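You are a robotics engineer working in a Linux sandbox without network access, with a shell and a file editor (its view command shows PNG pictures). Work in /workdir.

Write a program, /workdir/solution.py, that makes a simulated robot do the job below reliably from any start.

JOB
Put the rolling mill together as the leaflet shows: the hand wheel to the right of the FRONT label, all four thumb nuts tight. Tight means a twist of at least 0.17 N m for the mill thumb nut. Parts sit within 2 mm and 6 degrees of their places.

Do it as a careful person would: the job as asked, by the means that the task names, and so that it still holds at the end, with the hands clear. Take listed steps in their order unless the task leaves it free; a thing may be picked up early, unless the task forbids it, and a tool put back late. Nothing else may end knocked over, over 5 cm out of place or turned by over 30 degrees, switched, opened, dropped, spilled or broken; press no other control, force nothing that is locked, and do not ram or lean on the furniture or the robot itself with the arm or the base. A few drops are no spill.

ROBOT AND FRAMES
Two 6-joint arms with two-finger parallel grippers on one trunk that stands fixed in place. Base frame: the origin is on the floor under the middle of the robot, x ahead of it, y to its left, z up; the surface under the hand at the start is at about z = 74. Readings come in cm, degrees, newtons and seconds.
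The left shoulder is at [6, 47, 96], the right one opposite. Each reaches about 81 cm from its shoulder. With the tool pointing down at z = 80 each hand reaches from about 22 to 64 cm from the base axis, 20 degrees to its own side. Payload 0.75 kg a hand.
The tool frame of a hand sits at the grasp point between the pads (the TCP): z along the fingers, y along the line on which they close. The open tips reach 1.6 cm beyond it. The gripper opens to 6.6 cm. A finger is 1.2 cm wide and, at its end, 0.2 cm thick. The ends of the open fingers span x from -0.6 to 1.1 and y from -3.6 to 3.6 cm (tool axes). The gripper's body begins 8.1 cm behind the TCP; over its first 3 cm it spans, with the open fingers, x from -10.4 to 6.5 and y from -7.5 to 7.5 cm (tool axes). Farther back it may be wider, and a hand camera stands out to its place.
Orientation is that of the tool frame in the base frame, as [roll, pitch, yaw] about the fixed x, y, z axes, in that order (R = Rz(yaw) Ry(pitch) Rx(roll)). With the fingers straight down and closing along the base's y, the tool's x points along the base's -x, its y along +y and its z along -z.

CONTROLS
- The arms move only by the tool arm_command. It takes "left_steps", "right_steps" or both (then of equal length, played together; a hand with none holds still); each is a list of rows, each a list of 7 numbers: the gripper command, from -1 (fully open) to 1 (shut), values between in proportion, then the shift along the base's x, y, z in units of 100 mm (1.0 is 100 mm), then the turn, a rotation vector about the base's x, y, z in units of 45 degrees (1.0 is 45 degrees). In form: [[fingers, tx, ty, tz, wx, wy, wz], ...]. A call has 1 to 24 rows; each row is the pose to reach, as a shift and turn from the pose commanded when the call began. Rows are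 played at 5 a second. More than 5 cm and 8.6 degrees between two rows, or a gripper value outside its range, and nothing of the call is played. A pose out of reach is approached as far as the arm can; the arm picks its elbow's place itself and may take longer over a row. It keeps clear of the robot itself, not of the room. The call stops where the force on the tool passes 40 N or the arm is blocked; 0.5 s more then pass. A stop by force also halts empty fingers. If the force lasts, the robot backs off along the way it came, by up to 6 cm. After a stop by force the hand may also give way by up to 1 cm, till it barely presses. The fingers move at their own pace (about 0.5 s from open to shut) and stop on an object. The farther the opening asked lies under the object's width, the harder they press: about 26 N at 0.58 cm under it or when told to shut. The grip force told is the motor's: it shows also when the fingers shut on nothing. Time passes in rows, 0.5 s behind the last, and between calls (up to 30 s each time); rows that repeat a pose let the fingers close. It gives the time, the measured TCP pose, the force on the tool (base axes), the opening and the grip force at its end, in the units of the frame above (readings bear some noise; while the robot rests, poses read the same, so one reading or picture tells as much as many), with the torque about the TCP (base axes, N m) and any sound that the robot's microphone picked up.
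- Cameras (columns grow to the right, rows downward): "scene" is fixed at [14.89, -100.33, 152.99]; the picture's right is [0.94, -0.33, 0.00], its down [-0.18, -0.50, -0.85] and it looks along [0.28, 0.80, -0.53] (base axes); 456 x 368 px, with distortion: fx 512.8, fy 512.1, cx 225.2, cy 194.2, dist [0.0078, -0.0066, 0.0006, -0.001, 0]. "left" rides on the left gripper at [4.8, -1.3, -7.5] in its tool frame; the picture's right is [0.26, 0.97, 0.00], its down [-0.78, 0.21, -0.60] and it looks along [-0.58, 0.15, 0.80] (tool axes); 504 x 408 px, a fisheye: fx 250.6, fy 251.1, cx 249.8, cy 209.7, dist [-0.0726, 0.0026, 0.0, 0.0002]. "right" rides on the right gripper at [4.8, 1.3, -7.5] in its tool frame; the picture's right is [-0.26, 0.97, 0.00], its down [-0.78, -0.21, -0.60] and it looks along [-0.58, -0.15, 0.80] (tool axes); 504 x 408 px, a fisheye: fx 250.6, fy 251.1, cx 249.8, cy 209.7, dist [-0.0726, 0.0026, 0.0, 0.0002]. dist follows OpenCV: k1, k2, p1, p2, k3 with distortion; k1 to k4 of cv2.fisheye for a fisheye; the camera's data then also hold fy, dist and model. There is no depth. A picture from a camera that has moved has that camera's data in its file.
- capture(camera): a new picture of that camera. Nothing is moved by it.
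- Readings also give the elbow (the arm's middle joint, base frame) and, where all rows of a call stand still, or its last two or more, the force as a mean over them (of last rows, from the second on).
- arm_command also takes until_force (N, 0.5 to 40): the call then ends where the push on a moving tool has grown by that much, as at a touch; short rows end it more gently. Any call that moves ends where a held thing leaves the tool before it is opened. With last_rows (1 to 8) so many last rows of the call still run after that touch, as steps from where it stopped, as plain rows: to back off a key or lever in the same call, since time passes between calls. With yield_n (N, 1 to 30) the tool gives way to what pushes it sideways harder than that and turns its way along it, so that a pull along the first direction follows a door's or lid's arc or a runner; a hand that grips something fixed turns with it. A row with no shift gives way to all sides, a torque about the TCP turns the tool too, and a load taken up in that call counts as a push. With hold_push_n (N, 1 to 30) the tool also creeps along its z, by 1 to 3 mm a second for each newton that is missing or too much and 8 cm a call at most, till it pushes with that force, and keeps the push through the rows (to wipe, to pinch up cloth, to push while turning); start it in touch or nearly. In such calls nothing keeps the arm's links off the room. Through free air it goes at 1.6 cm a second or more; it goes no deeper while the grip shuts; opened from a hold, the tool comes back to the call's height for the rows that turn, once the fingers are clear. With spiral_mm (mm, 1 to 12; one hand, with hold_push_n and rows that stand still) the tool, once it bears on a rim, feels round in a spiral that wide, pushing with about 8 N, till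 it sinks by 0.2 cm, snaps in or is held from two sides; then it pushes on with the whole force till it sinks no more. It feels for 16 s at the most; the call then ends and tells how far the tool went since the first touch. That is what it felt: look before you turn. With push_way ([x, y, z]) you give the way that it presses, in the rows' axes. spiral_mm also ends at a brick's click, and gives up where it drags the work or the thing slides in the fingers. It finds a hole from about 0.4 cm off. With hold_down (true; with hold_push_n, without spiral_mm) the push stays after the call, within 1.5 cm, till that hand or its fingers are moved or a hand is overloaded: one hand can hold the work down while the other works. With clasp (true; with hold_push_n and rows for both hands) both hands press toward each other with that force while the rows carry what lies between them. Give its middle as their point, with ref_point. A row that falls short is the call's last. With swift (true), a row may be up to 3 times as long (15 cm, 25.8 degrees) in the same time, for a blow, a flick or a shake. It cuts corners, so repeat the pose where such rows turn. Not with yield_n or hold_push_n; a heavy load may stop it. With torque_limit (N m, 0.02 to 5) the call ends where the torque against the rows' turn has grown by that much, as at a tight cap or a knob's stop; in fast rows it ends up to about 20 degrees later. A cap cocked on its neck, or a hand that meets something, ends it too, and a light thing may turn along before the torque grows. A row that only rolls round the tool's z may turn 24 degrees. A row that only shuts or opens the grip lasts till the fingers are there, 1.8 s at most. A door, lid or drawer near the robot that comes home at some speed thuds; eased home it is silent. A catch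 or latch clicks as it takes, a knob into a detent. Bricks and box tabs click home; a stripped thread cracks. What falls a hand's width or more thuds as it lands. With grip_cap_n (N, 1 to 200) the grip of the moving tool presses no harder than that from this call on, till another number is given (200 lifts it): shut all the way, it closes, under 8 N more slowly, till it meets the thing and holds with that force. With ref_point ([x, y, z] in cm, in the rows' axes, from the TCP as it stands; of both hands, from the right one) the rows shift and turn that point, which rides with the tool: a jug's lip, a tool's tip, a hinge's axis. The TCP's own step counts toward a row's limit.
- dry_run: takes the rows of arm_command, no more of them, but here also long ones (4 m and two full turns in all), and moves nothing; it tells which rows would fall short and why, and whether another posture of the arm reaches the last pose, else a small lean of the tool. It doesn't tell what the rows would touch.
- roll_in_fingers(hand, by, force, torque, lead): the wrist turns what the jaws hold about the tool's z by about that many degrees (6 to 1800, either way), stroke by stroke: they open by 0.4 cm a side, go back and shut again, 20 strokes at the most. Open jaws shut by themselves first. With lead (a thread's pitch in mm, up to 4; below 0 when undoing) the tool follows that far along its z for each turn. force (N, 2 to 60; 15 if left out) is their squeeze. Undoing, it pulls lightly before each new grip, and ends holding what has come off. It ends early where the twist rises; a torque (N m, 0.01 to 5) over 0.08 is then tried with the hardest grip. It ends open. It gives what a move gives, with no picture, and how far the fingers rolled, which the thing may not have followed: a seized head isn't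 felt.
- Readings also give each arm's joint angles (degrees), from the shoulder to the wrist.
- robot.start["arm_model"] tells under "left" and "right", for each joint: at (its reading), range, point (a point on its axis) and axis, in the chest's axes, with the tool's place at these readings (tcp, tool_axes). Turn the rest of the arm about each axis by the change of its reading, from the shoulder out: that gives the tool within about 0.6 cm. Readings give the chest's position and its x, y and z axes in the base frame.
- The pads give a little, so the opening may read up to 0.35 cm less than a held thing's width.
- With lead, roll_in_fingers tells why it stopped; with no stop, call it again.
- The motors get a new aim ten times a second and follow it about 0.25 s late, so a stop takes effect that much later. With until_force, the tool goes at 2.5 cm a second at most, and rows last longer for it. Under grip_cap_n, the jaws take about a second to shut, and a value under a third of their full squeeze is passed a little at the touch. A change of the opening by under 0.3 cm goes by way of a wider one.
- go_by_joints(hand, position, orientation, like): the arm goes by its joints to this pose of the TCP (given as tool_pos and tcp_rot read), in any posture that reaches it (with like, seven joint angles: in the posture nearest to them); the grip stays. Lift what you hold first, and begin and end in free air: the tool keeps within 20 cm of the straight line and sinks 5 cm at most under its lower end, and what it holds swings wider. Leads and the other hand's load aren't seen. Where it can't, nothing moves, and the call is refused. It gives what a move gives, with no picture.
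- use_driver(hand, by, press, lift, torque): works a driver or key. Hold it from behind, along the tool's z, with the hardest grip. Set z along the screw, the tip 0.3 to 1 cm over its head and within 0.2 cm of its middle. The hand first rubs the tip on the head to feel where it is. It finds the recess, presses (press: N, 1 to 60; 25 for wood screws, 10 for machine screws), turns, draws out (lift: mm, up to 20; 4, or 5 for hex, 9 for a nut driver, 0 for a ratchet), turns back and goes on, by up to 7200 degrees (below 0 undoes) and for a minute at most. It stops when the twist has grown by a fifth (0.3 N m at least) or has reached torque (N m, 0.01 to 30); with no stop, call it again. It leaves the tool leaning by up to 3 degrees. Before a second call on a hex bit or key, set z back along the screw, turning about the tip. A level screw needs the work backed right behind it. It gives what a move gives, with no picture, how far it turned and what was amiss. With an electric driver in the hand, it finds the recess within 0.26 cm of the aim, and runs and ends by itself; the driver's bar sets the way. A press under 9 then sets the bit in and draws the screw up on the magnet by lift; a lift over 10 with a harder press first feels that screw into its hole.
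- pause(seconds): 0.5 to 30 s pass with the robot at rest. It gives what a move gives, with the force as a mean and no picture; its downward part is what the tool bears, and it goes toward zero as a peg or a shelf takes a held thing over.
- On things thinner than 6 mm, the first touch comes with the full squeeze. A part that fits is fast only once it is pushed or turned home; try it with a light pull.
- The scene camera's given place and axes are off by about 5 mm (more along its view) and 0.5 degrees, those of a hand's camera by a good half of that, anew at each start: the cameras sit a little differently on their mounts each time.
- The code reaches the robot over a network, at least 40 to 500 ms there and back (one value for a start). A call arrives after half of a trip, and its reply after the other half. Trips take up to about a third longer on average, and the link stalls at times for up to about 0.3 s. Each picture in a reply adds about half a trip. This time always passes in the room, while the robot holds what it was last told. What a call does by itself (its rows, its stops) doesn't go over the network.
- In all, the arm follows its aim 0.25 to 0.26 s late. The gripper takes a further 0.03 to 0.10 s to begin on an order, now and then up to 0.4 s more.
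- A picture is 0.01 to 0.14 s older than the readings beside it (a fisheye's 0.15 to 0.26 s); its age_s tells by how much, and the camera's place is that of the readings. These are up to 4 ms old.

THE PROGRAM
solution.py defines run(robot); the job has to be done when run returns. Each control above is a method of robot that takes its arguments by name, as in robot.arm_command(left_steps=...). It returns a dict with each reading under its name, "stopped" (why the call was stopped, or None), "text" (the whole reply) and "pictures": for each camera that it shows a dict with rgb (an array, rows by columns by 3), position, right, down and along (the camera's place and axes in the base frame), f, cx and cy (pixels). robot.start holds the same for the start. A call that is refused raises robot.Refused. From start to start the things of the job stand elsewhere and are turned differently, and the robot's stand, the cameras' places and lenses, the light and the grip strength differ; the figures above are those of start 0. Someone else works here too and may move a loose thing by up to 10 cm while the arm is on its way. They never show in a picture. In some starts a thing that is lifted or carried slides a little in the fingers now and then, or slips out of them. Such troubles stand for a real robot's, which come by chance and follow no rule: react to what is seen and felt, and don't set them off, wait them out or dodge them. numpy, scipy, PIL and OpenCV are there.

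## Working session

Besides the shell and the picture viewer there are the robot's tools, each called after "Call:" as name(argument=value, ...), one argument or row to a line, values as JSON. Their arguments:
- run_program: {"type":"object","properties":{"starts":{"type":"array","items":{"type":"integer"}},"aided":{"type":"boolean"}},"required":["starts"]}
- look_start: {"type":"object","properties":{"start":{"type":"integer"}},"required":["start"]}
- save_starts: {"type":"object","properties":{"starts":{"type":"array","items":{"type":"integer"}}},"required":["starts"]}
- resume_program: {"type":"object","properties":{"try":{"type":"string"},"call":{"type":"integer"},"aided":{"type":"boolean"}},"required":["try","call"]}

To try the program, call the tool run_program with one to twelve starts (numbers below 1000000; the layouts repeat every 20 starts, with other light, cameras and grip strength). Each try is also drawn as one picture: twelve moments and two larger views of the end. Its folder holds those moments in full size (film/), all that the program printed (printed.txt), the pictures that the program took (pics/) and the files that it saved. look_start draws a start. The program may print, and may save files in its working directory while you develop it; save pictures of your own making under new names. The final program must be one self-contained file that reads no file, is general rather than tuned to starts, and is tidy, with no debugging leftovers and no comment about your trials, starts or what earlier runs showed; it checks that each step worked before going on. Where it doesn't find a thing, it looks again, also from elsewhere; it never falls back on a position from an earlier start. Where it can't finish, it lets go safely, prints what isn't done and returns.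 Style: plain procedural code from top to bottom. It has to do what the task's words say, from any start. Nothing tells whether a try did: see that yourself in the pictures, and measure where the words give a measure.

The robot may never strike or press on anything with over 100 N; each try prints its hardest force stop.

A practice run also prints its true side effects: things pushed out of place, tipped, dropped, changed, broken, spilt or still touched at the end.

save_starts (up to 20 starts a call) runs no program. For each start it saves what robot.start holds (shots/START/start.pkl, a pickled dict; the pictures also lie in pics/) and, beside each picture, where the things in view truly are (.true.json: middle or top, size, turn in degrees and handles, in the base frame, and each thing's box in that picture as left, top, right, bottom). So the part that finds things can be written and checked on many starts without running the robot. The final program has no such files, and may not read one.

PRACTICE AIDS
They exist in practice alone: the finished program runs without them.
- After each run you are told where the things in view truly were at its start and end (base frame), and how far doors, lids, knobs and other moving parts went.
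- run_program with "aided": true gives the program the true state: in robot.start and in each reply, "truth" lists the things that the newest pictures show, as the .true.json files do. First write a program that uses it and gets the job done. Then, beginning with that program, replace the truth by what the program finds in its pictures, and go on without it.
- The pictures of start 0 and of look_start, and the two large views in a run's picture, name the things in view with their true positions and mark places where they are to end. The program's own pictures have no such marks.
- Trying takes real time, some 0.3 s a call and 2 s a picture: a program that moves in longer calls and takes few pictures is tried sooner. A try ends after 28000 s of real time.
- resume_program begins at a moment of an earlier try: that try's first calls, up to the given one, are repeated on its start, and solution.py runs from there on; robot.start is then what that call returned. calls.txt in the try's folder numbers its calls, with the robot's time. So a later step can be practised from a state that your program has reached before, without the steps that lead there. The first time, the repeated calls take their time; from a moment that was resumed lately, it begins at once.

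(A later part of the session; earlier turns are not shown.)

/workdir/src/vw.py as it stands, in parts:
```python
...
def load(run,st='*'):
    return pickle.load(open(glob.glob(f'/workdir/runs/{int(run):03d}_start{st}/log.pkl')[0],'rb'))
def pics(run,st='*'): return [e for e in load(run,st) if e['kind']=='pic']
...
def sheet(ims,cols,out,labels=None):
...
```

```bash
cd /workdir/src && cat p2b_dev.py p3a_dev.py dev.py ex.py vw.py fcal.py
```

```text
CORNERS = ((1, -1), (1, 1), (-1, -1), (-1, 1))
def frame_shape(bx=6.25,by=7.5,bz=1.2,x0=1.4,x1=5.3,y0=3.3,y1=5.1,top=10.5,floor=3.3,sx=4.3,sy=4.2,sr=.28,st=12.7,r=.08,rb=.25):
    edges = [plate(oblong((-bx, bx), (-by, by)), 0, bz, rb, GREEN, 0.6)]
    solids = [box((-bx, bx), (-by, by), (0, bz))]
    for i, j in CORNERS:
        post = oblong((i * x0, i * x1), (j * y0, j * y1))
        rising = uprights(post, bz, top, r, GREEN, 0.5)
        edges += [outline(np.vstack([post, post[:1]]), top, 1, r, GREEN, 0.3),
                  rising[(abs(rising[:, 0]) > 3) | (rising[:, 2] > 3.71)],
                  barrel(i * sx, j * sy, top, st, sr, STEEL), ring(i * sx, j * sy, st, sr, 1, .08, STEEL),
                  edge((-x0, j * (y0, y1)[i > 0], floor), (x0, j * (y0, y1)[i > 0], floor), Z, i * j * Y, r, GREEN, 0.4)]
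        solids += [box((i * x0, i * x1), (j * y0, j * y1), (0, top)), drum(i * sx, j * sy, top, st, sr)]
    solids += [box((-x0, x0), (j * y0, j * y1), (0, floor)) for j in (-1, 1)]
    return shape(edges, solids)
def block_shape(paint, grooves, h, x=1.7,y=1.25,nx=1.3,ny=1.05,gr=.72,go=0.0,r=.04):
    plan = letter_h(x, y, nx, ny)
    edges = [uprights(plan, -h / 2, h / 2, r, paint)]
    for facing in (1, -1):
        z = facing * h / 2
        if facing not in grooves:
            edges.append(outline(np.vstack([plan, plan[:1]]), z, facing, r, paint))
            continue
        half = np.vstack([(gr, -y), plan[:6], (gr, y), (gr, -y)])
        edges += [outline(s * half, z, facing, r, paint) for s in (1, -1)]
        a = np.linspace(0.2, np.pi - 0.2, 9)
        out = np.c_[np.cos(a), 0 * a, -facing * np.sin(a)]
        edges += [samples(gr * out + [0, s * y, z+facing*go], np.cross(Y, out), s * Y, -out, r, paint) for s in (1, -1)]
    web = [f * (h / 2 - gr * (f in grooves)) for f in (-1, 1)]
    solids = [box((-gr, gr), (-y, y), web)] + [box((s * gr, s * nx), (-y, y), (-h / 2, h / 2)) for s in (1, -1)]
    solids += [box((i * nx, i * x), (j * ny, j * y), (-h / 2, h / 2)) for i, j in CORNERS]
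    return shape(edges, solids)
def bronze_shape(h=1.6,x=1.7,y=1.25,nx=1.3,ny=1.05,gr=.72,go=0.0,r=.04): return block_shape(BRONZE,(1,),h,x,y,nx,ny,gr,go,r)
def double_shape(h=3.1,x=1.7,y=1.25,nx=1.3,ny=1.05,gr=.72,go=0.0,r=.04): return block_shape(BRASS,(1,-1),h,x,y,nx,ny,gr,go,r)
def cap_shape(h=2.4,x=1.7,y=1.25,nx=1.3,ny=1.05,gr=.72,go=0.0,r=.04): return block_shape(BLUE,(-1,),h,x,y,nx,ny,gr,go,r)
OPPONENT = np.float32([[0.3, 0.5, 0.2], [0.9, -0.9, 0], [0.4, 0.4, -0.8]])
def paint_map(view, paint):
    if paint not in view['paints']:
        r,g,b=np.log(view['soft']+8).transpose(2,0,1)
        sg=lambda x:1/(1+np.exp(-np.clip(x,-20,20)))
        if paint==GREEN: m=sg((g-r+0.02)/.04)
        elif paint==BLUE: m=sg((b-r+0.1)/.06)
        elif paint==BRASS: m=np.maximum(sg((g-b-.65)/.08)*sg((.6-r+g)/.05),sg((g-5.45)/.03))
        elif paint in (BRONZE,RED): m=sg((r-g-.5)/.05)
        elif paint==IRON: m=sg((.3-abs(r-b))/.05)
        view['paints'][paint]=m.astype(np.float32)
    return view['paints'][paint]
def make_view(picture, eye, gap):
    rgb=picture['rgb'].astype(np.float32)
    soft=cv2.GaussianBlur(rgb,(0,0),0.7)
    o=cv2.transform(soft,OPPONENT)
    lens={k:picture[k] for k in ('f','fy','cx','cy','dist','model')}
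    H,W=rgb.shape[:2]; u,v=np.meshgrid(np.arange(W),np.arange(H))
    clear=(u>2)&(v>2)&(u<W-3)&(v<H-3)&(np.hypot(u-lens['cx'],v-lens['cy'])<246)&(rays(lens,np.dstack([u,v]))@eye[2,:3]>0.08)
    return dict(rgb=picture['rgb'],soft=soft,lens=lens,gx=cv2.Sobel(o,-1,1,0,scale=1/8),gy=cv2.Sobel(o,-1,0,1,scale=1/8),floor=1.5+.015*o[...,0],clear=clear,paints={},
        fingers=faces_in(inv(eye),[faces_of(s) for s in finger_solids(gap,0.08)]))
from vw import *
for f in ('p1_geometry','p2_shapes','p2b_dev','p3a_dev','p3_fit'): exec(open(f'/workdir/src/{f}.py').read())
def read_pose(r,h): return pose(r[h+'_tool_pos'],Rotation.from_euler('xyz',r[h+'_tcp_rot'],degrees=True).as_matrix())
def read_q(r,h): return np.radians(np.delete(r[h+'_joint angles'],2))
def draw(view,fits,f=2,crop=None,size=None):
    if crop is not None:
        P=np.vstack([r['edges']['pixels'] for r in fits if 'edges' in r]+[np.zeros((0,2))])
        if len(P)==0: P=np.array([[0,0],[504,408.]])
        c=(P.min(0)+P.max(0))/2; rad=int(np.ptp(P,axis=0).max()/2+crop); o=(c-rad).astype(int); f=size/(2*rad)
        im=cv2.resize(cv2.getRectSubPix(view['rgb'],(2*rad,2*rad),tuple((o+rad-.5).tolist())),(size,size),interpolation=cv2.INTER_CUBIC)
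    else: im=up(view['rgb'],f); o=np.zeros(2)
    im=(255*(im/255.)**.75).astype(np.uint8)
    for r in fits:
        if 'edges' not in r: continue
        for p,w in zip(project(view['lens'],apply(r['pose'],r['edges']['points'])),r['pull']):
            cv2.circle(im,tuple((((p-o+.5)*f-.5)*8).astype(int).tolist()),8,(0,255,255) if w>.3 else (255,0,255),-1,cv2.LINE_AA,3)
    return im[::-1,::-1]
def refine(obs,maker,free,iters=4,slack=None):
    """obs: list of [view,T]; fits dims"""
    import inspect
    par={k:v.default for k,v in inspect.signature(maker).parameters.items()}
    for it in range(iters):
        form=maker(**par); forms=[]
        for k in free:
            for eps in (1e-4,-1e-4):
                e=maker(**{**par,k:par[k]+eps})['edges']
                if e.shape==form['edges'].shape: break
            forms.append((e-form['edges'])/eps)
        H=np.eye(len(free))*30; g=np.zeros(len(free)); sc=[]
        for o in obs:
            r=fit(o[0],form,o[1],slack_of(1,10),o[2] if len(o)>2 else (),reaches=(4,3) if it<2 else (2,2)); o[1]=r['pose']; sc.append(r['score'])
            if 'edges' not in r: continue
            e=r['edges']; px,J=edge_rates(o[0]['lens'],o[1],e['points'],e['normals'])
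            miss=r['miss']-((px-e['pixels'])*e['normals']).sum(1); w=r['pull']*e['weight']
            D=np.array([((d[e['index'],:3]+d[e['index'],12:13]*e['out'])*J[:,:3]).sum(1) for d in forms]).T
            D=D-J@np.linalg.solve(J.T@(J*w[:,None])+1e-3*np.eye(6),J.T@(D*w[:,None]))
            H+=D.T@(D*w[:,None]); g+=D.T@(w*miss)
        d=np.linalg.solve(H,g)*1.3
        for k,x in zip(free,d): par[k]+=x
    print(round(np.mean(sc),3),' '.join('%s=%.3f(%.3f)'%(k,par[k],s) for k,s in zip(free,np.sqrt(np.diag(np.linalg.inv(H))))))
    return par
from kin import *
import pickle, time
np.set_printoptions(precision=2,suppress=True,linewidth=200)
S={}
LOG=[]
def init(robot):
    S['robot']=robot; S['r']=robot.start
    S['cmd']={h:read_pose(robot.start,h) for h in SIDE}; S['g']={h:-1 for h in SIDE}
def row(h,T):
    C=S['cmd'][h]
    return [float(S['g'][h]),*((T[:3,3]-C[:3,3])/10).tolist(),*(rotvec(T[:3,:3]@C[:3,:3].T)/np.radians(45)).tolist()]
def play(h,Ts,**k):
    for i in range(0,len(Ts),24):
        part=Ts[i:i+24]
        t=time.time()
        r=S['robot'].arm_command(**{h+'_steps':[row(h,T) for T in part]},**k)
        S['cmd'][h]=part[-1]; S['r']=r
        LOG.append(dict(kind='move',h=h,cmd=part[-1],n=len(part),dt=time.time()-t,r=r))
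        if r['stopped']: print('STOP',r['stopped']); S['cmd'][h]=read_pose(r,h); break
    return r
def line(h,T,step=2.0,ang=7,hold=0,**k):
    C=S['cmd'][h]; w=rotvec(T[:3,:3]@C[:3,:3].T); d=T[:3,3]-C[:3,3]
    n=int(max(1,np.ceil(np.linalg.norm(d)/step),np.ceil(np.degrees(np.linalg.norm(w))/ang)))
    return play(h,[pose(rotmat(w*i/n)@C[:3,:3],C[:3,3]+d*i/n) for i in range(1,n+1)]+[T]*hold,**k)
def goq(h,T,hold=2):
    q0=ik(h,S['cmd'][h]); q1=ik(h,T)
    if q1 is None or (q1<LIMITS[:,0]).any() or (q1>LIMITS[:,1]).any(): print('unreachable',T[:3,3],None if q1 is None else np.degrees(q1)); return None
    n=1
    while True:
        Ts=[fk(h,q0+(q1-q0)*i/n) for i in range(n+1)]
        if all(np.linalg.norm(a[:3,3]-b[:3,3])<3.5 and np.linalg.norm(rotvec(a[:3,:3]@b[:3,:3].T))<0.14 for a,b in zip(Ts,Ts[1:])): break
        n+=1
    return play(h,Ts[1:]+[T]*hold)
def tool(h,p,lean=0,spin=0):
    d=np.array(p)-SHOULDER[h]; a=np.arctan2(d[1],d[0])
    return pose(rz(a)@ry(np.pi-np.radians(lean))@rz(np.radians(spin)),p)
def snap(h,tag=''):
    r=S['robot'].capture(camera=h)
    LOG.append(dict(kind='pic',h=h,tag=tag,pic=r['pictures'][h],r=S['r'],truth=r.get('truth')))
    return r
def grip(h,g,**k):
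    S['g'][h]=g
    return play(h,[S['cmd'][h]]*2,**k)
def save(): pickle.dump(LOG,open('log.pkl','wb'))
import cv2,pickle,numpy as np,sys,glob
def load(run,st='*'):
    return pickle.load(open(glob.glob(f'/workdir/runs/{int(run):03d}_start{st}/log.pkl')[0],'rb'))
def pics(run,st='*'): return [e for e in load(run,st) if e['kind']=='pic']
np.set_printoptions(precision=2,suppress=True,linewidth=200)
def sheet(ims,cols,out,labels=None):
    ims=[np.ascontiguousarray(i).copy() for i in ims]
    H=max(i.shape[0] for i in ims); W=max(i.shape[1] for i in ims)
    rows=-(-len(ims)//cols); S=np.zeros((rows*H,cols*W,3),np.uint8)
    for k,i in enumerate(ims):
        cv2.putText(i,str(labels[k] if labels is not None else k),(3,14),0,0.45,(0,0,0),3)
        cv2.putText(i,str(labels[k] if labels is not None else k),(3,14),0,0.45,(0,255,255),1)
        S[k//cols*H:k//cols*H+i.shape[0],k%cols*W:k%cols*W+i.shape[1]]=i
    cv2.imwrite('/workdir/v/'+out,S[:,:,::-1])
def up(im,f): return cv2.resize(im,None,fx=f,fy=f,interpolation=cv2.INTER_CUBIC if f>1 else cv2.INTER_AREA)
# offline: finger outline + hand-eye per start
from vw import *; from cam import *
from scipy.optimize import least_squares, minimize
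from scipy.ndimage import map_coordinates, gaussian_filter
NOM={h:pose(Rot.from_euler('xyz',[-36.65,0,90+14.85*SIDE[h]],degrees=True).as_matrix(),[4.8,1.27*SIDE[h],-7.48]) for h in SIDE}
groups=[]
for st in (39,25,47,114):
    for h in SIDE:
        groups.append((st,h,[(p['pic'],p['r'][h+'_finger_gap']) for p in pics(7,st) if p['h']==h and p['tag']=='finger'][:4]))
for st in range(20):
    r=pickle.load(open(f'../shots/{st}/start.pkl','rb'))
    for h in SIDE: groups.append((st,h,[(r['pictures'][h],r[h+'_finger_gap'])]))
G0=np.array([1.15,1.6,0.25,1.55,-1.1,-5.7,2.4,2.0,0.03,0,0,1.0])
NG=len(G0)
def segs(G):
    A=np.array([G[0],G[9],G[1]]);B=np.array([G[2],G[9],G[3]]);C=np.array([G[4],G[10],-5.7]);D=np.array([G[6],G[7],-3.7]);A2=np.array([G[0],G[8],G[1]])
    return [(A,B,4,.25,.75),(B,C,24,.05,.95),(D,A2,14,.25,.92)]
def samples(G,gap):
    P=[];T=[]
    for sg in (1,-1):
        for a,b,n,lo,hi in segs(G):
            p=(a+np.outer(np.linspace(lo,hi,n),b-a)+[0,G[11]*gap/2,0])*[1,sg,1]; P.append(p); T.append(np.tile(unit(b-a)*[1,sg,1]*sg,(n,1)))
    return np.vstack(P),np.vstack(T)
def eye(h,x): return pose(rotmat(x[3:6])@NOM[h][:3,:3],NOM[h][:3,3]+x[:3])
def proj(G,h,x,pic,gap):
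    P,T=samples(G,gap); Ei=inv(eye(h,x)); lens=dict(pic)
    if len(x)>6: lens['f']*=1+x[6]; lens['fy']*=1+x[6]
    uv=project(lens,apply(Ei,P)); t=unit(project(lens,apply(Ei,P+.01*T))-uv)
    return uv,np.c_[-t[:,1],t[:,0]]
def samp(im,uv): return map_coordinates(im,[uv[...,1],uv[...,0]],order=1,mode='nearest')
X=[]
for st,h,obs in groups:
    pic,gap=obs[0]; best=None
    m=np.clip((pic['rgb'].max(2)-60.)/50,0,1); x=np.zeros(3)
    for s in (10,5,2):
        b=gaussian_filter(m,s)
        def f(x):
            uv,n=proj(G0,h,np.r_[x,0,0,0],pic,gap); return -(samp(b,uv+s*n)-samp(b,uv-s*n)).mean()
        o=minimize(f,x,method='Nelder-Mead',options=dict(initial_simplex=x+np.vstack([np.zeros(3),np.eye(3)*.03*s]))); x=o.x
    X.append(np.r_[x,0,0,0,0])
X=np.array(X);G=G0.copy()
for it,R in enumerate((8,5,3,2)):
    M=[]
    for (st,h,obs),x in zip(groups,X):
        mm=[]
        for pic,gap in obs:
            uv,n=proj(G,h,x,pic,gap); s=np.arange(-R-1,R+1.1,.25); im=gaussian_filter(pic['rgb'].mean(2),.7)
            pr=samp(im,uv[:,None]+s[None,:,None]*n[:,None]); d=pr[:,4:]-pr[:,:-4]; k=d.argmax(1)
            w=np.clip(d-.6*d.max(1,keepdims=True),0,None)*(abs(np.arange(d.shape[1])-k[:,None])<6)+1e-9
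            off=(w*s[2:-2]).sum(1)/w.sum(1); mm.append((uv+off[:,None]*n,n,d.max(1)>20))
        M.append(mm)
    def rg(G,x,k):
        st,h,obs=groups[k]
        return np.concatenate([((proj(G,h,x,pic,gap)[0]-t)*n).sum(1)*ok for (pic,gap),(t,n,ok) in zip(obs,M[k])]+[x[:3]/.35*.5,x[3:6]/np.radians(.35)*.5,[x[6]/0.001*.5]])
    for _ in range(3):
        n=NG+X.size; H=np.zeros((n,n)); g=np.zeros(n); al=[]
        H[11,11]+=1e9; H[:NG,:NG]+=np.eye(NG)*.1; g[:NG]+=(G-G0)*.1
        for k in range(len(groups)):
            v=np.r_[G,X[k]]; r=rg(G,X[k],k); al.append(r)
            J=np.array([(rg((v+1e-4*e)[:NG],(v+1e-4*e)[NG:],k)-r)/1e-4 for e in np.eye(len(v))]).T
            w=1/(1+(r/.6)**2); w[-7:]=1; ix=np.r_[:NG,NG+7*k:NG+7*k+7]
            H[np.ix_(ix,ix)]+=J.T@(J*w[:,None]); g[ix]+=J.T@(w*r)
        d=-np.linalg.solve(H,g); G=G+d[:NG]; X=X+d[NG:].reshape(-1,7)
    print(np.median(abs(np.concatenate(al))),G.round(3).tolist())
Y=X*[1,1,1,57.3,57.3,57.3,100]
print(Y[:8]);print(Y.mean(0),Y.std(0),abs(Y).max(0)); print(Y[0::2].mean(0),Y[1::2].mean(0))
pickle.dump({(g[0],g[1]):eye(g[1],x) for g,x in zip(groups,X)},open('eyes.pkl','wb'))
```

View /workdir/start0/pics/000_scene.png

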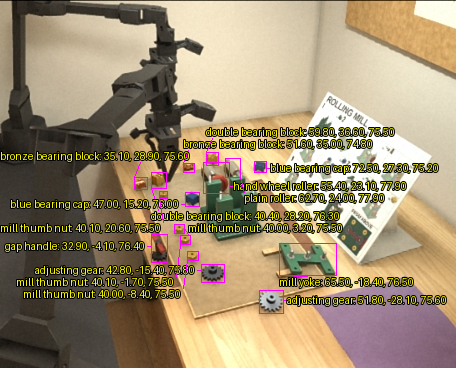

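View /workdir/v/b.png

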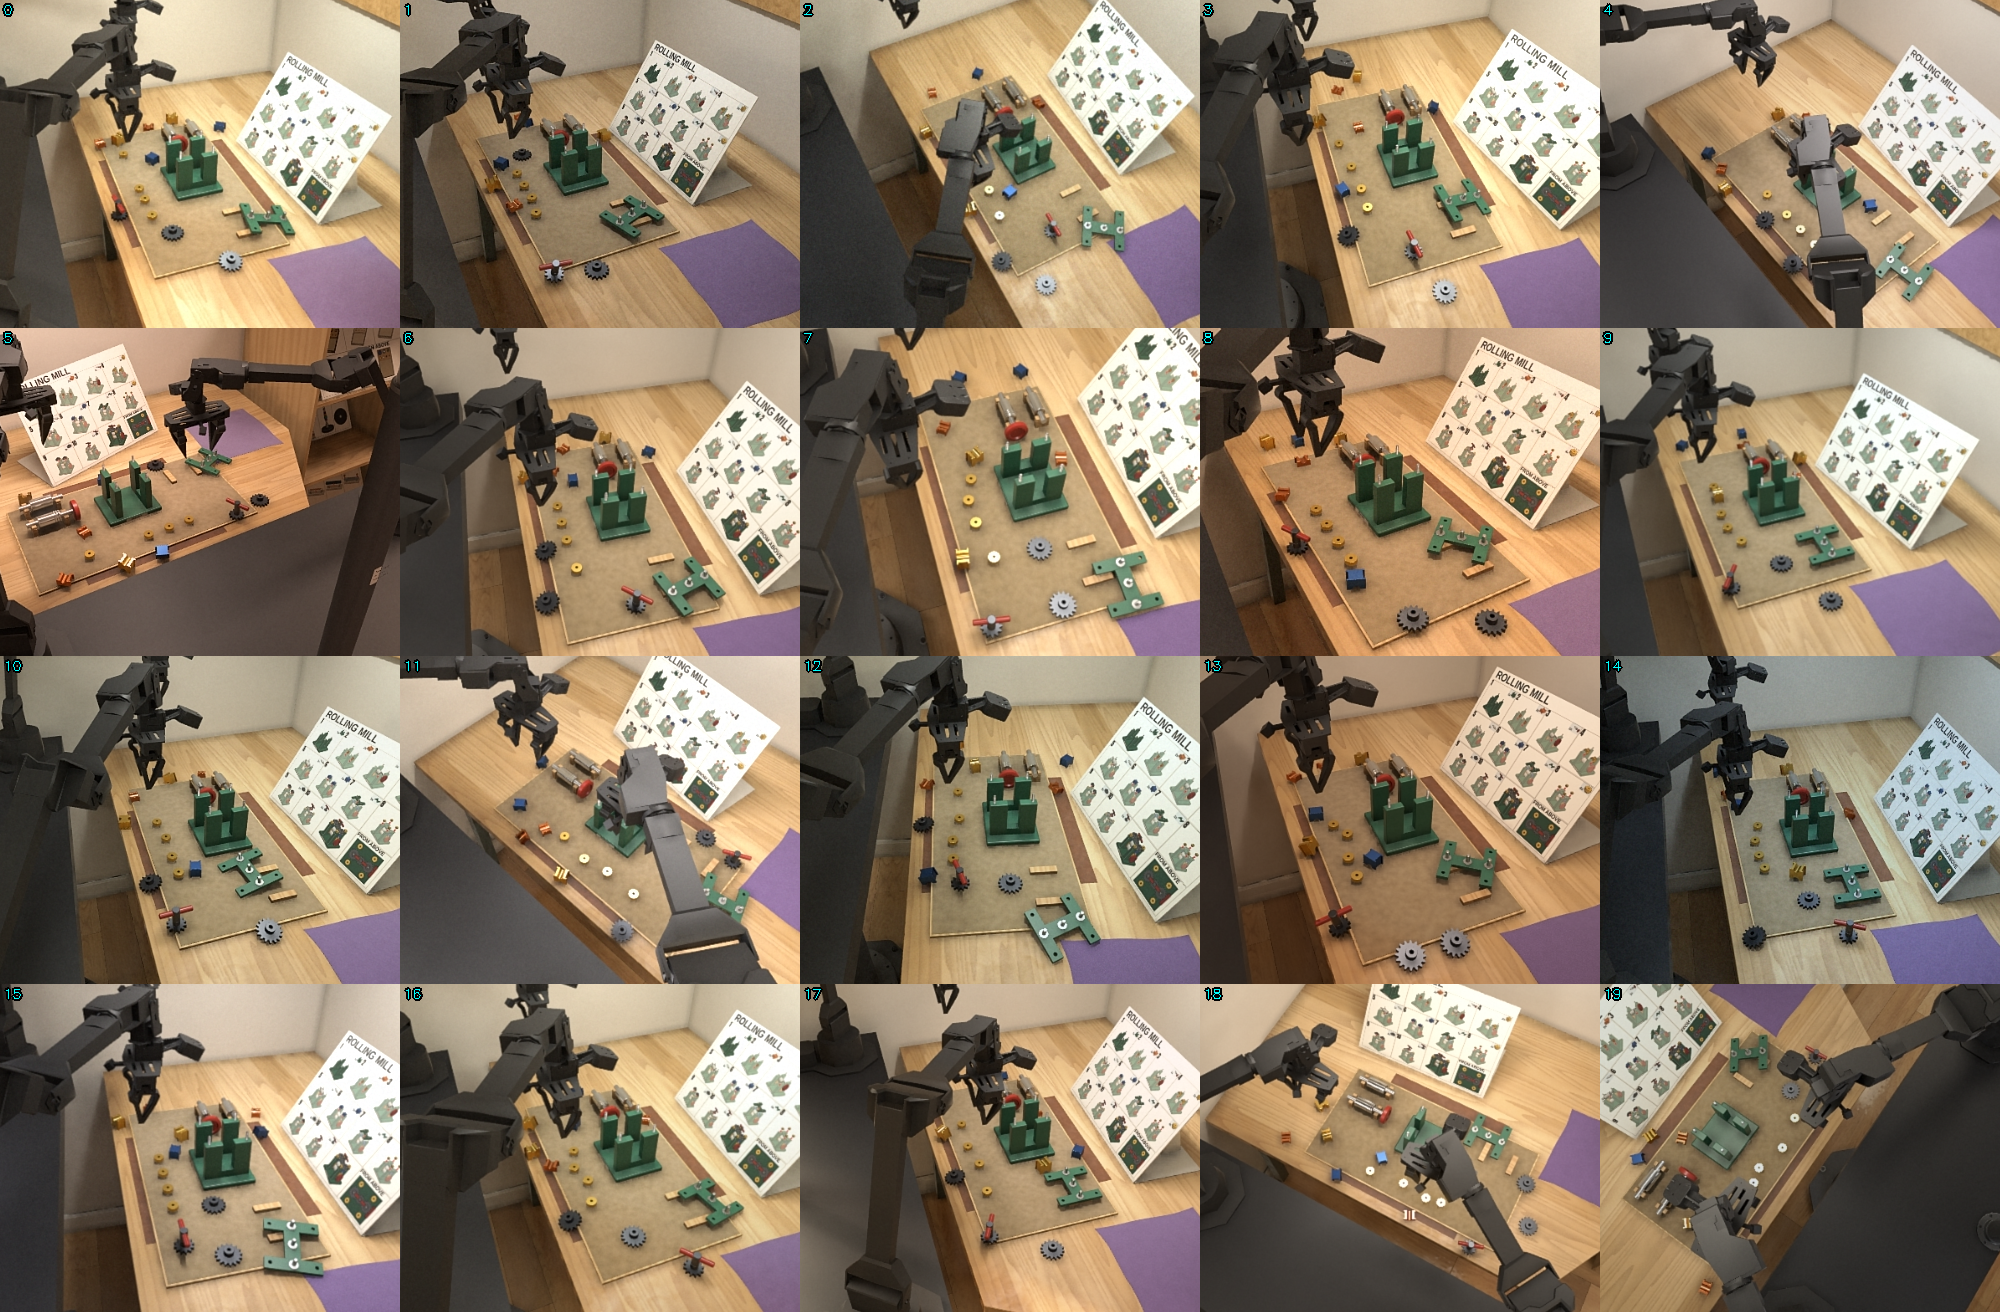

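```bash
cd /workdir/src && cat kin.py t3.py t4.py ../solution.py; ls ../runs/*/ | head -80; cat ../runs/009_start19/printed.txt | tail -30
```

```text
import numpy as np
import cv2
from scipy.spatial.transform import Rotation as Rot

UPPER, FORE, HAND, CRANK = 30.594, 30.0, 19.98, np.radians(11.31)
SIDE = {'left': -1.0, 'right': 1.0}
SHOULDER = {'left': np.array([6.0, 47.0, 96.0]), 'right': np.array([6.0, -47.0, 96.0])}
LIMITS = np.radians([[-175, 175], [-104, 70], [2, 178], [-175, 175], [-105, 126], [-175, 175]])

def rx(a):
    c, s = np.cos(a), np.sin(a)
    return np.array([[1, 0, 0], [0, c, -s], [0, s, c]])
def ry(a):
    c, s = np.cos(a), np.sin(a)
    return np.array([[c, 0, s], [0, 1, 0], [-s, 0, c]])
def rz(a):
    c, s = np.cos(a), np.sin(a)
    return np.array([[c, -s, 0], [s, c, 0], [0, 0, 1]])
def pose(R=np.eye(3), p=(0, 0, 0)):
    T = np.eye(4); T[:3, :3] = R; T[:3, 3] = p
    return T
def inv(T):
    return pose(T[:3, :3].T, -T[:3, :3].T @ T[:3, 3])
def rotvec(R):
    return Rot.from_matrix(R).as_rotvec()
def rotmat(w):
    return cv2.Rodrigues(np.asarray(w, float))[0]
def fk(hand, q):
    s = SIDE[hand]
    R = rz(s * q[0])
    p = SHOULDER[hand] + UPPER * (R @ ry(q[1] + CRANK))[:, 2]
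    R = R @ ry(q[1] + q[2])
    p = p + FORE * R[:, 2]
    R = R @ rz(s * q[3]) @ ry(q[4]) @ rz(s * q[5])
    return pose(R, p + HAND * R[:, 2])
def ik(hand, T):
    s = SIDE[hand]
    w = T[:3, 3] - HAND * T[:3, 2] - SHOULDER[hand]
    d = np.linalg.norm(w)
    c = (d * d - UPPER ** 2 - FORE ** 2) / (2 * UPPER * FORE)
    if abs(c) > 1:
        return None
    bend = np.arccos(c)
    head = np.arctan2(w[1], w[0])
    up = np.arctan2(np.hypot(w[0], w[1]), w[2]) - np.arctan2(FORE * np.sin(bend), UPPER + FORE * c)
    M = (rz(head) @ ry(up + bend)).T @ T[:3, :3]
    return np.array([s * head, up - CRANK, bend + CRANK, s * np.arctan2(M[1, 2], M[0, 2]),
                     np.arccos(np.clip(M[2, 2], -1, 1)), s * np.arctan2(M[2, 1], -M[2, 0])])
def read_pose(r, hand):
    return pose(Rot.from_euler('xyz', r[hand + '_tcp_rot'], degrees=True).as_matrix(), r[hand + '_tool_pos'])
def read_q(r, hand):
    return np.radians(np.delete(r[hand + '_joint angles'], 2))
from dev import *
D=pickle.load(open('m2.pkl','rb'))
def basis(h,T,mode,e):
    q=joints_for(h,T); el,wr,ax,_=links(h,q); p=T[:3,3]; cols=[]
    J=[np.r_[np.cross(a,p-o),a]*DEG for a,o in zip(ax,[SHOULDER[h]]*2+[el]+[wr]*3)]
    if 'j' in mode: cols+=[3*j for j in J]
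    if 'b' in mode: cols+=[np.r_[a,0,0,0] for a in np.eye(3)]
    if 'B' in mode: cols+=[np.r_[np.cross(a,p-SHOULDER[h]),a]*DEG for a in np.eye(3)]
    if 't' in mode: cols+=[np.r_[a,0,0,0] for a in T[:3,:3].T]
    if 'T' in mode: cols+=[np.r_[0,0,0,a]*DEG for a in T[:3,:3].T]
    if 'f' in mode: cols+=[J[1]*np.hypot(*(wr-SHOULDER[h])[:2])/50,J[2]*np.sin(q[1]+q[2]),J[4]*np.sin(q[1]+q[2]+q[4])]
    if 's' in mode:
        s=(joints_for(h,e['cmd'])-q)/DEG; cols+=[j*x*.3 for j,x in zip(J,s)]
    return np.array(cols).T
for mode in ('j','jb','jt','jtT','jbtT','jbBtT','jbtTf','jbtTs'):
  R=[];R2=[]
  for st in (39,25,47,114):
    for h in SIDE:
        d=[e for e in D if e['st']==st and e['h']==h]
        E=np.array([np.r_[e['true'][:3,3]-e['read'][:3,3],turn_of(e['true'][:3,:3]@e['read'][:3,:3].T)] for e in d])
        w=1/np.array([.05]*3+[.12*DEG]*3)
        A=np.array([basis(h,e['read'],mode,e) for e in d]); Aw=(A*w[:,None]); Ew=E*w
        def sol(ix):
            a=Aw[ix].reshape(-1,A.shape[2]); return np.linalg.solve(a.T@a+np.eye(A.shape[2]),a.T@Ew[ix].ravel())
        x=sol(np.arange(16)); R.append(E-A@x); R2+=[E[i]-A[i]@sol(np.arange(16)!=i) for i in range(16)]
        if mode=='jbtT': print('    ',st,h,x*([3]*6+[1]*9))
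  print(mode,np.vstack(R).std(0)/[.1,.1,.1,DEG,DEG,DEG],np.vstack(R2).std(0)/[.1,.1,.1,DEG,DEG,DEG])
from dev import *
for st in (39,25,47,114):
  for h in SIDE:
    L=[e for e in load(7,st) if e['kind']=='move' and e['h']==h and 'tag' not in e]
    rows=[]
    for a,b in zip(L,L[1:]):
        if b['n']<4: continue
        q0=joints_for(h,a['cmd']);q=joints_for(h,b['cmd']);qr=read_q(b['r'],h)
        el,wr,ax,T=links(h,qr);p=T[:3,3]
        J=np.array([np.r_[np.cross(x,p-o)/100,x] for x,o in zip(ax,[SHOULDER[h]]*2+[el]+[wr]*3)])
        tau=J@np.r_[b['r'][h+'_force'],b['r'][h+'_wrist_torque']]
        com=wr+8*T[:3,2]
        g=[np.cross(x,com-o)[2] for x,o in zip(ax,[SHOULDER[h]]*2+[el]+[wr]*3)]
        rows.append([(q-q0)/DEG,(qr-q)/DEG,tau,g])
    d,e,tau,g=np.array(rows).transpose(1,0,2)
    s=f'{st} {h[0]} '
    for j in range(6):
        ok=abs(d[:,j])>2.5
        if ok.sum()>5:
            A=np.c_[np.ones(ok.sum()),np.sign(d[ok,j])]; x=np.linalg.lstsq(A,e[ok,j])[0]; s+='| %.2f %.2f ~%.2f '%(*x,(e[ok,j]-A@x).std())
        else: s+='| %.2f ~%.2f '%(e[:,j].mean(),e[:,j].std())
        A=np.c_[np.ones(len(e)),tau[:,j]]; x=np.linalg.lstsq(A,e[:,j])[0]; s+='[%.2f %.2f ~%.2f]'%(*x,(e[:,j]-A@x).std())
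    print(s)
    if st==47 and h=='left': print(np.c_[d[:,1:3].round(),e[:,:3],tau[:,:3],g[:,1:3].round()])
import sys,os; sys.path.insert(0,'/workdir/src')
from ex import *
def down(p,yaw=0): return pose(rz(np.radians(yaw))@ry(np.pi),p)
def run(robot):
    init(robot); out=open('out.txt','w')
    def P(*a): print(*a,file=out,flush=True)
    goq('right',tool('right',[30,-25,100]))
    h='left'
    def st(tag):
        r=S['r']; C=S['cmd'][h]; M=read_pose(r,h)
        P(tag,(M[:3,3]-C[:3,3])@rz(-.62),np.degrees(read_q(r,h)-ik(h,C)).round(1),r['clock'])
    p=np.array([49,16,92.]); T=down(p)
    for k,o in enumerate(([-15,0,5],[-15,0,5],[0,20,5],[0,20,5],[-20,-10,3],[-20,-10,3])):
        goq(h,down(p+o,30)); goq(h,T); st('long')
        if k%2: play(h,[T]*10); st('  hold')
    P(robot.dry_run(left_steps=[[-1,0,0,0,0,0,0],[-1,3,0,0,0,0,0]]))
    for k in range(2):
        S['r']=robot.go_by_joints(hand=h,position=p.tolist(),orientation=[180,0,180]); st('gbj')
    q=ik(h,T)
    for n in (1,4):
        for k in range(12):
            T2=down(p+max(0,k-3)*np.array([0.03,0.03,0])@rz(-.62).T); q=ik(h,T2); o=np.radians([1.5,-2,2.5,2,2,2])
            play(h,[fk(h,q+o)]*3+[fk(h,q+o*(1-i/n)) for i in range(1,n+1)]); P(n,(read_pose(S['r'],h)[:3,3]-p)@rz(-.62),np.degrees(read_q(S['r'],h)))
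    save()
../runs/002_start1/:
pics

../runs/003_start0/:
calls.txt
film
film.png
pics
printed.txt
solution.py

../runs/004_start19/:
calls.txt
film
film.png
log.pkl
pics
printed.txt
solution.py

../runs/005_start19/:
calls.txt
film
film.png
log.pkl
pics
printed.txt
solution.py

../runs/006_start19/:
calls.txt
film
film.png
log.pkl
pics
printed.txt
solution.py

../runs/007_start114/:
calls.txt
film
film.png
log.pkl
pics
printed.txt
solution.py

../runs/007_start25/:
calls.txt
film
film.png
log.pkl
pics
printed.txt
solution.py

../runs/007_start39/:
calls.txt
film
film.png
log.pkl
pics
printed.txt
solution.py

../runs/007_start47/:
calls.txt
film
film.png
log.pkl
pics
printed.txt
solution.py

../runs/008_start19/:
calls.txt
film
film.png
log.pkl
pics
```

```bash
cd /workdir/src && python -c "
from vw import *
P=pics(4)
print([(i,p['h'][0],p['tag']) for i,p in enumerate(P)])
sheet([p['pic']['rgb'][::-1,::-1] for p in P][:20],4,'a.png')
for t in P[0]['truth'] or []: print(t)
import json
print(json.load(open('/workdir/shots/19/pics/'+sorted(__import__('os').listdir('/workdir/shots/19/pics'))[-1])))
"; cat ../runs/004_start19/solution.py
```

```text
[(0, 'l', ''), (1, 'l', ''), (2, 'l', ''), (3, 'l', ''), (4, 'l', ''), (5, 'l', ''), (6, 'l', ''), (7, 'l', ''), (8, 'l', ''), (9, 'l', ''), (10, 'l', ''), (11, 'l', ''), (12, 'l', ''), (13, 'l', ''), (14, 'l', ''), (15, 'l', ''), (16, 'l', ''), (17, 'l', ''), (18, 'l', ''), (19, 'l', ''), (20, 'l', ''), (21, 'l', ''), (22, 'l', ''), (23, 'l', ''), (24, 'l', '')]
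{'name': 'bronze bearing block', 'centre': [58.4, 25.3, 75.6], 'size': [2.5, 3.4, 1.6], 'yaw': 24.0, 'tilt': 0, 'foot_top_z': [74.8, 76.4]}
{'name': 'bronze bearing block', 'centre': [29.4, 52.8, 74.8], 'size': [2.5, 3.4, 1.6], 'yaw': 13.0, 'tilt': 0, 'foot_top_z': [74.0, 75.6]}
{'name': 'hand wheel roller', 'centre': [50.4, 38.1, 77.9], 'size': [13.4, 5.6, 5.6], 'yaw': -90.0, 'tilt': 11, 'foot_top_z': [74.6, 81.2]}
{'name': 'double bearing block', 'centre': [42.3, 41.9, 76.3], 'size': [2.5, 3.4, 3.1], 'yaw': 130.0, 'tilt': 0, 'foot_top_z': [74.8, 77.9]}
{'name': 'double bearing block', 'centre': [65.7, 29.8, 75.5], 'size': [2.5, 3.4, 3.1], 'yaw': 163.0, 'tilt': 0, 'foot_top_z': [74.0, 77.1]}
{'name': 'plain roller', 'centre': [57.7, 39.0, 77.9], 'size': [11.6, 3.0, 3.0], 'yaw': -90.0, 'tilt': 11, 'foot_top_z': [76.1, 79.6]}
{'name': 'blue bearing cap', 'centre': [64.7, 36.8, 75.2], 'size': [2.5, 3.4, 2.4], 'yaw': -41.0, 'tilt': 0, 'foot_top_z': [74.0, 76.4]}
{'name': 'blue bearing cap', 'centre': [36.7, 39.9, 76.0], 'size': [2.5, 3.4, 2.4], 'yaw': -44.0, 'tilt': 0, 'foot_top_z': [74.8, 77.2]}
{'name': 'mill yoke', 'centre': [58.0, -5.0, 77.1], 'size': [10.8, 10.8, 2.7], 'yaw': 37.0, 'tilt': 13, 'foot_top_z': [74.1, 80.0]}
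{'name': 'adjusting gear', 'centre': [30.7, -13.2, 75.6], 'size': [5.3, 5.3, 2.0], 'yaw': 50.0, 'tilt': 13, 'foot_top_z': [73.8, 77.3]}
{'name': 'adjusting gear', 'centre': [41.8, -3.1, 75.8], 'size': [5.3, 5.3, 2.0], 'yaw': 76.0, 'tilt': 0, 'foot_top_z': [74.8, 76.8]}
{'name': 'gap handle', 'centre': [41.8, -15.6, 76.4], 'size': [6.8, 4.1, 4.8], 'yaw': -175.0, 'tilt': 0, 'foot_top_z': [74.0, 78.8]}
{'name': 'mill thumb nut', 'centre': [35.0, 24.0, 75.5], 'size': [2.4, 2.3, 1.4], 'yaw': -90.0, 'tilt': 0, 'foot_top_z': [74.8, 76.2]}
{'name': 'mill thumb nut', 'centre': [36.2, 19.9, 75.5], 'size': [2.4, 2.3, 1.4], 'yaw': 67.0, 'tilt': 0, 'foot_top_z': [74.8, 76.2]}
{'name': 'mill thumb nut', 'centre': [34.2, 11.8, 75.5], 'size': [2.4, 2.3, 1.4], 'yaw': -70.0, 'tilt': 0, 'foot_top_z': [74.8, 76.2]}
{'name': 'mill thumb nut', 'centre': [36.2, 3.0, 75.5], 'size': [2.4, 2.3, 1.4], 'yaw': 131.0, 'tilt': 0, 'foot_top_z': [74.8, 76.2]}
{'time_s': 0.0, 'things': [{'name': 'bronze bearing block', 'centre': [58.4, 25.3, 75.6], 'size': [2.5, 3.4, 1.6], 'yaw': 24.0, 'tilt': 0, 'foot_top_z': [74.8, 76.4], 'box': [115, 187, 129, 201]}, {'name': 'bronze bearing block', 'centre': [29.4, 52.8, 74.8], 'size': [2.5, 3.4, 1.6], 'yaw': 13.0, 'tilt': 0, 'foot_top_z': [74.0, 75.6], 'box': [138, 335, 153, 353]}, {'name': 'hand wheel roller', 'centre': [50.4, 38.1, 77.9], 'size': [13.4, 5.6, 5.6], 'yaw': -90.0, 'tilt': 11, 'foot_top_z': [74.6, 81.2], 'box': [95, 222, 138, 271]}, {'name': 'double bearing block', 'centre': [42.3, 41.9, 76.3], 'size': [2.5, 3.4, 3.1], 'yaw': 130.0, 'tilt': 0, 'foot_top_z': [74.8, 77.9], 'box': [123, 274, 132, 285]}, {'name': 'double bearing block', 'centre': [65.7, 29.8, 75.5], 'size': [2.5, 3.4, 3.1], 'yaw': 163.0, 'tilt': 0, 'foot_top_z': [74.0, 77.1], 'box': [82,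 184, 100, 200]}, {'name': 'plain roller', 'centre': [57.7, 39.0, 77.9], 'size': [11.6, 3.0, 3.0], 'yaw': -90.0, 'tilt': 11, 'foot_top_z': [76.1, 79.6], 'box': [73, 216, 105, 255]}, {'name': 'blue bearing cap', 'centre': [64.7, 36.8, 75.2], 'size': [2.5, 3.4, 2.4], 'yaw': -41.0, 'tilt': 0, 'foot_top_z': [74.0, 76.4], 'box': [70, 208, 86, 221]}, {'name': 'blue bearing cap', 'centre': [36.7, 39.9, 76.0], 'size': [2.5, 3.4, 2.4], 'yaw': -44.0, 'tilt': 0, 'foot_top_z': [74.8, 77.2]}, {'name': 'mill yoke', 'centre': [58.0, -5.0, 77.1], 'size': [10.8, 10.8, 2.7], 'yaw': 37.0, 'tilt': 13, 'foot_top_z': [74.1, 80.0], 'box': [170, 91, 208, 129]}, {'name': 'adjusting gear', 'centre': [30.7, -13.2, 75.6], 'size': [5.3, 5.3, 2.0], 'yaw': 50.0, 'tilt': 13, 'foot_top_z': [73.8, 77.3]}, {'name': 'adjusting gear', 'centre': [41.8, -3.1, 75.8], 'size': [5.3, 5.3, 2.0], 'yaw': 76.0, 'tilt': 0, 'foot_top_z': [74.8, 76.8], 'box': [221, 137, 240, 156]}, {'name': 'gap handle', 'centre': [41.8, -15.6, 76.4], 'size': [6.8, 4.1, 4.8], 'yaw': -175.0, 'tilt': 0, 'foot_top_z': [74.0, 78.8], 'box': [245, 101, 267, 121]}, {'name': 'mill thumb nut', 'centre': [35.0, 24.0, 75.5], 'size': [2.4, 2.3, 1.4], 'yaw': -90.0, 'tilt': 0, 'foot_top_z': [74.8, 76.2], 'box': [189, 234, 198, 243]}, {'name': 'mill thumb nut', 'centre': [36.2, 19.9, 75.5], 'size': [2.4, 2.3, 1.4], 'yaw': 67.0, 'tilt': 0, 'foot_top_z': [74.8, 76.2], 'box': [194, 219, 203, 228]}, {'name': 'mill thumb nut', 'centre': [34.2, 11.8, 75.5], 'size': [2.4, 2.3, 1.4], 'yaw': -70.0, 'tilt': 0, 'foot_top_z': [74.8, 76.2], 'box': [218, 199, 227, 208]}, {'name': 'mill thumb nut', 'centre': [36.2, 3.0, 75.5], 'size': [2.4, 2.3, 1.4], 'yaw': 131.0, 'tilt': 0, 'foot_top_z': [74.8, 76.2], 'box': [230, 170, 239, 179]}]}
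import sys,os; sys.path.insert(0,'/workdir/src')
print(os.getcwd(),os.cpu_count())
from ex import *
def run(robot):
    init(robot)
    goq('right',tool('right',[30,-25,100]))
    h='left'
    for p,lean,spin in [([45,18,100],0,0),([49,18,94],0,-34),([49,18,94],0,56),([49,18,94],0,146),([49,18,94],0,-124),([45,18,100],0,0),([36,18,86],20,-44),([45,18,100],0,0),([66,20,97],60,-20),([69,26,94],60,-20),([69,12,94],60,-20),([67,12,86],50,-20),([67,24,86],50,-20),([60,30,100],30,0),
        ([52,39,88],0,0),([54,39,86],0,80),([54,39,86],0,-100),([40,42,84],0,0),([42,42,81],0,60),([36.7,40,81],0,-40),([30,52,80],0,0),([35,22,81],0,0),([45,5,100],10,0),([42,-3,82],15,0),([55,-3,100],60,0)]:
        if goq(h,tool(h,p,lean,spin)):
            snap(h); print(p,np.degrees(read_q(S['r'],h)-ik(h,S['cmd'][h])),read_pose(S['r'],h)[:3,3]-p, S['r'][h+'_force'], LOG[-2]['n'], LOG[-2]['dt'])
    save()
```

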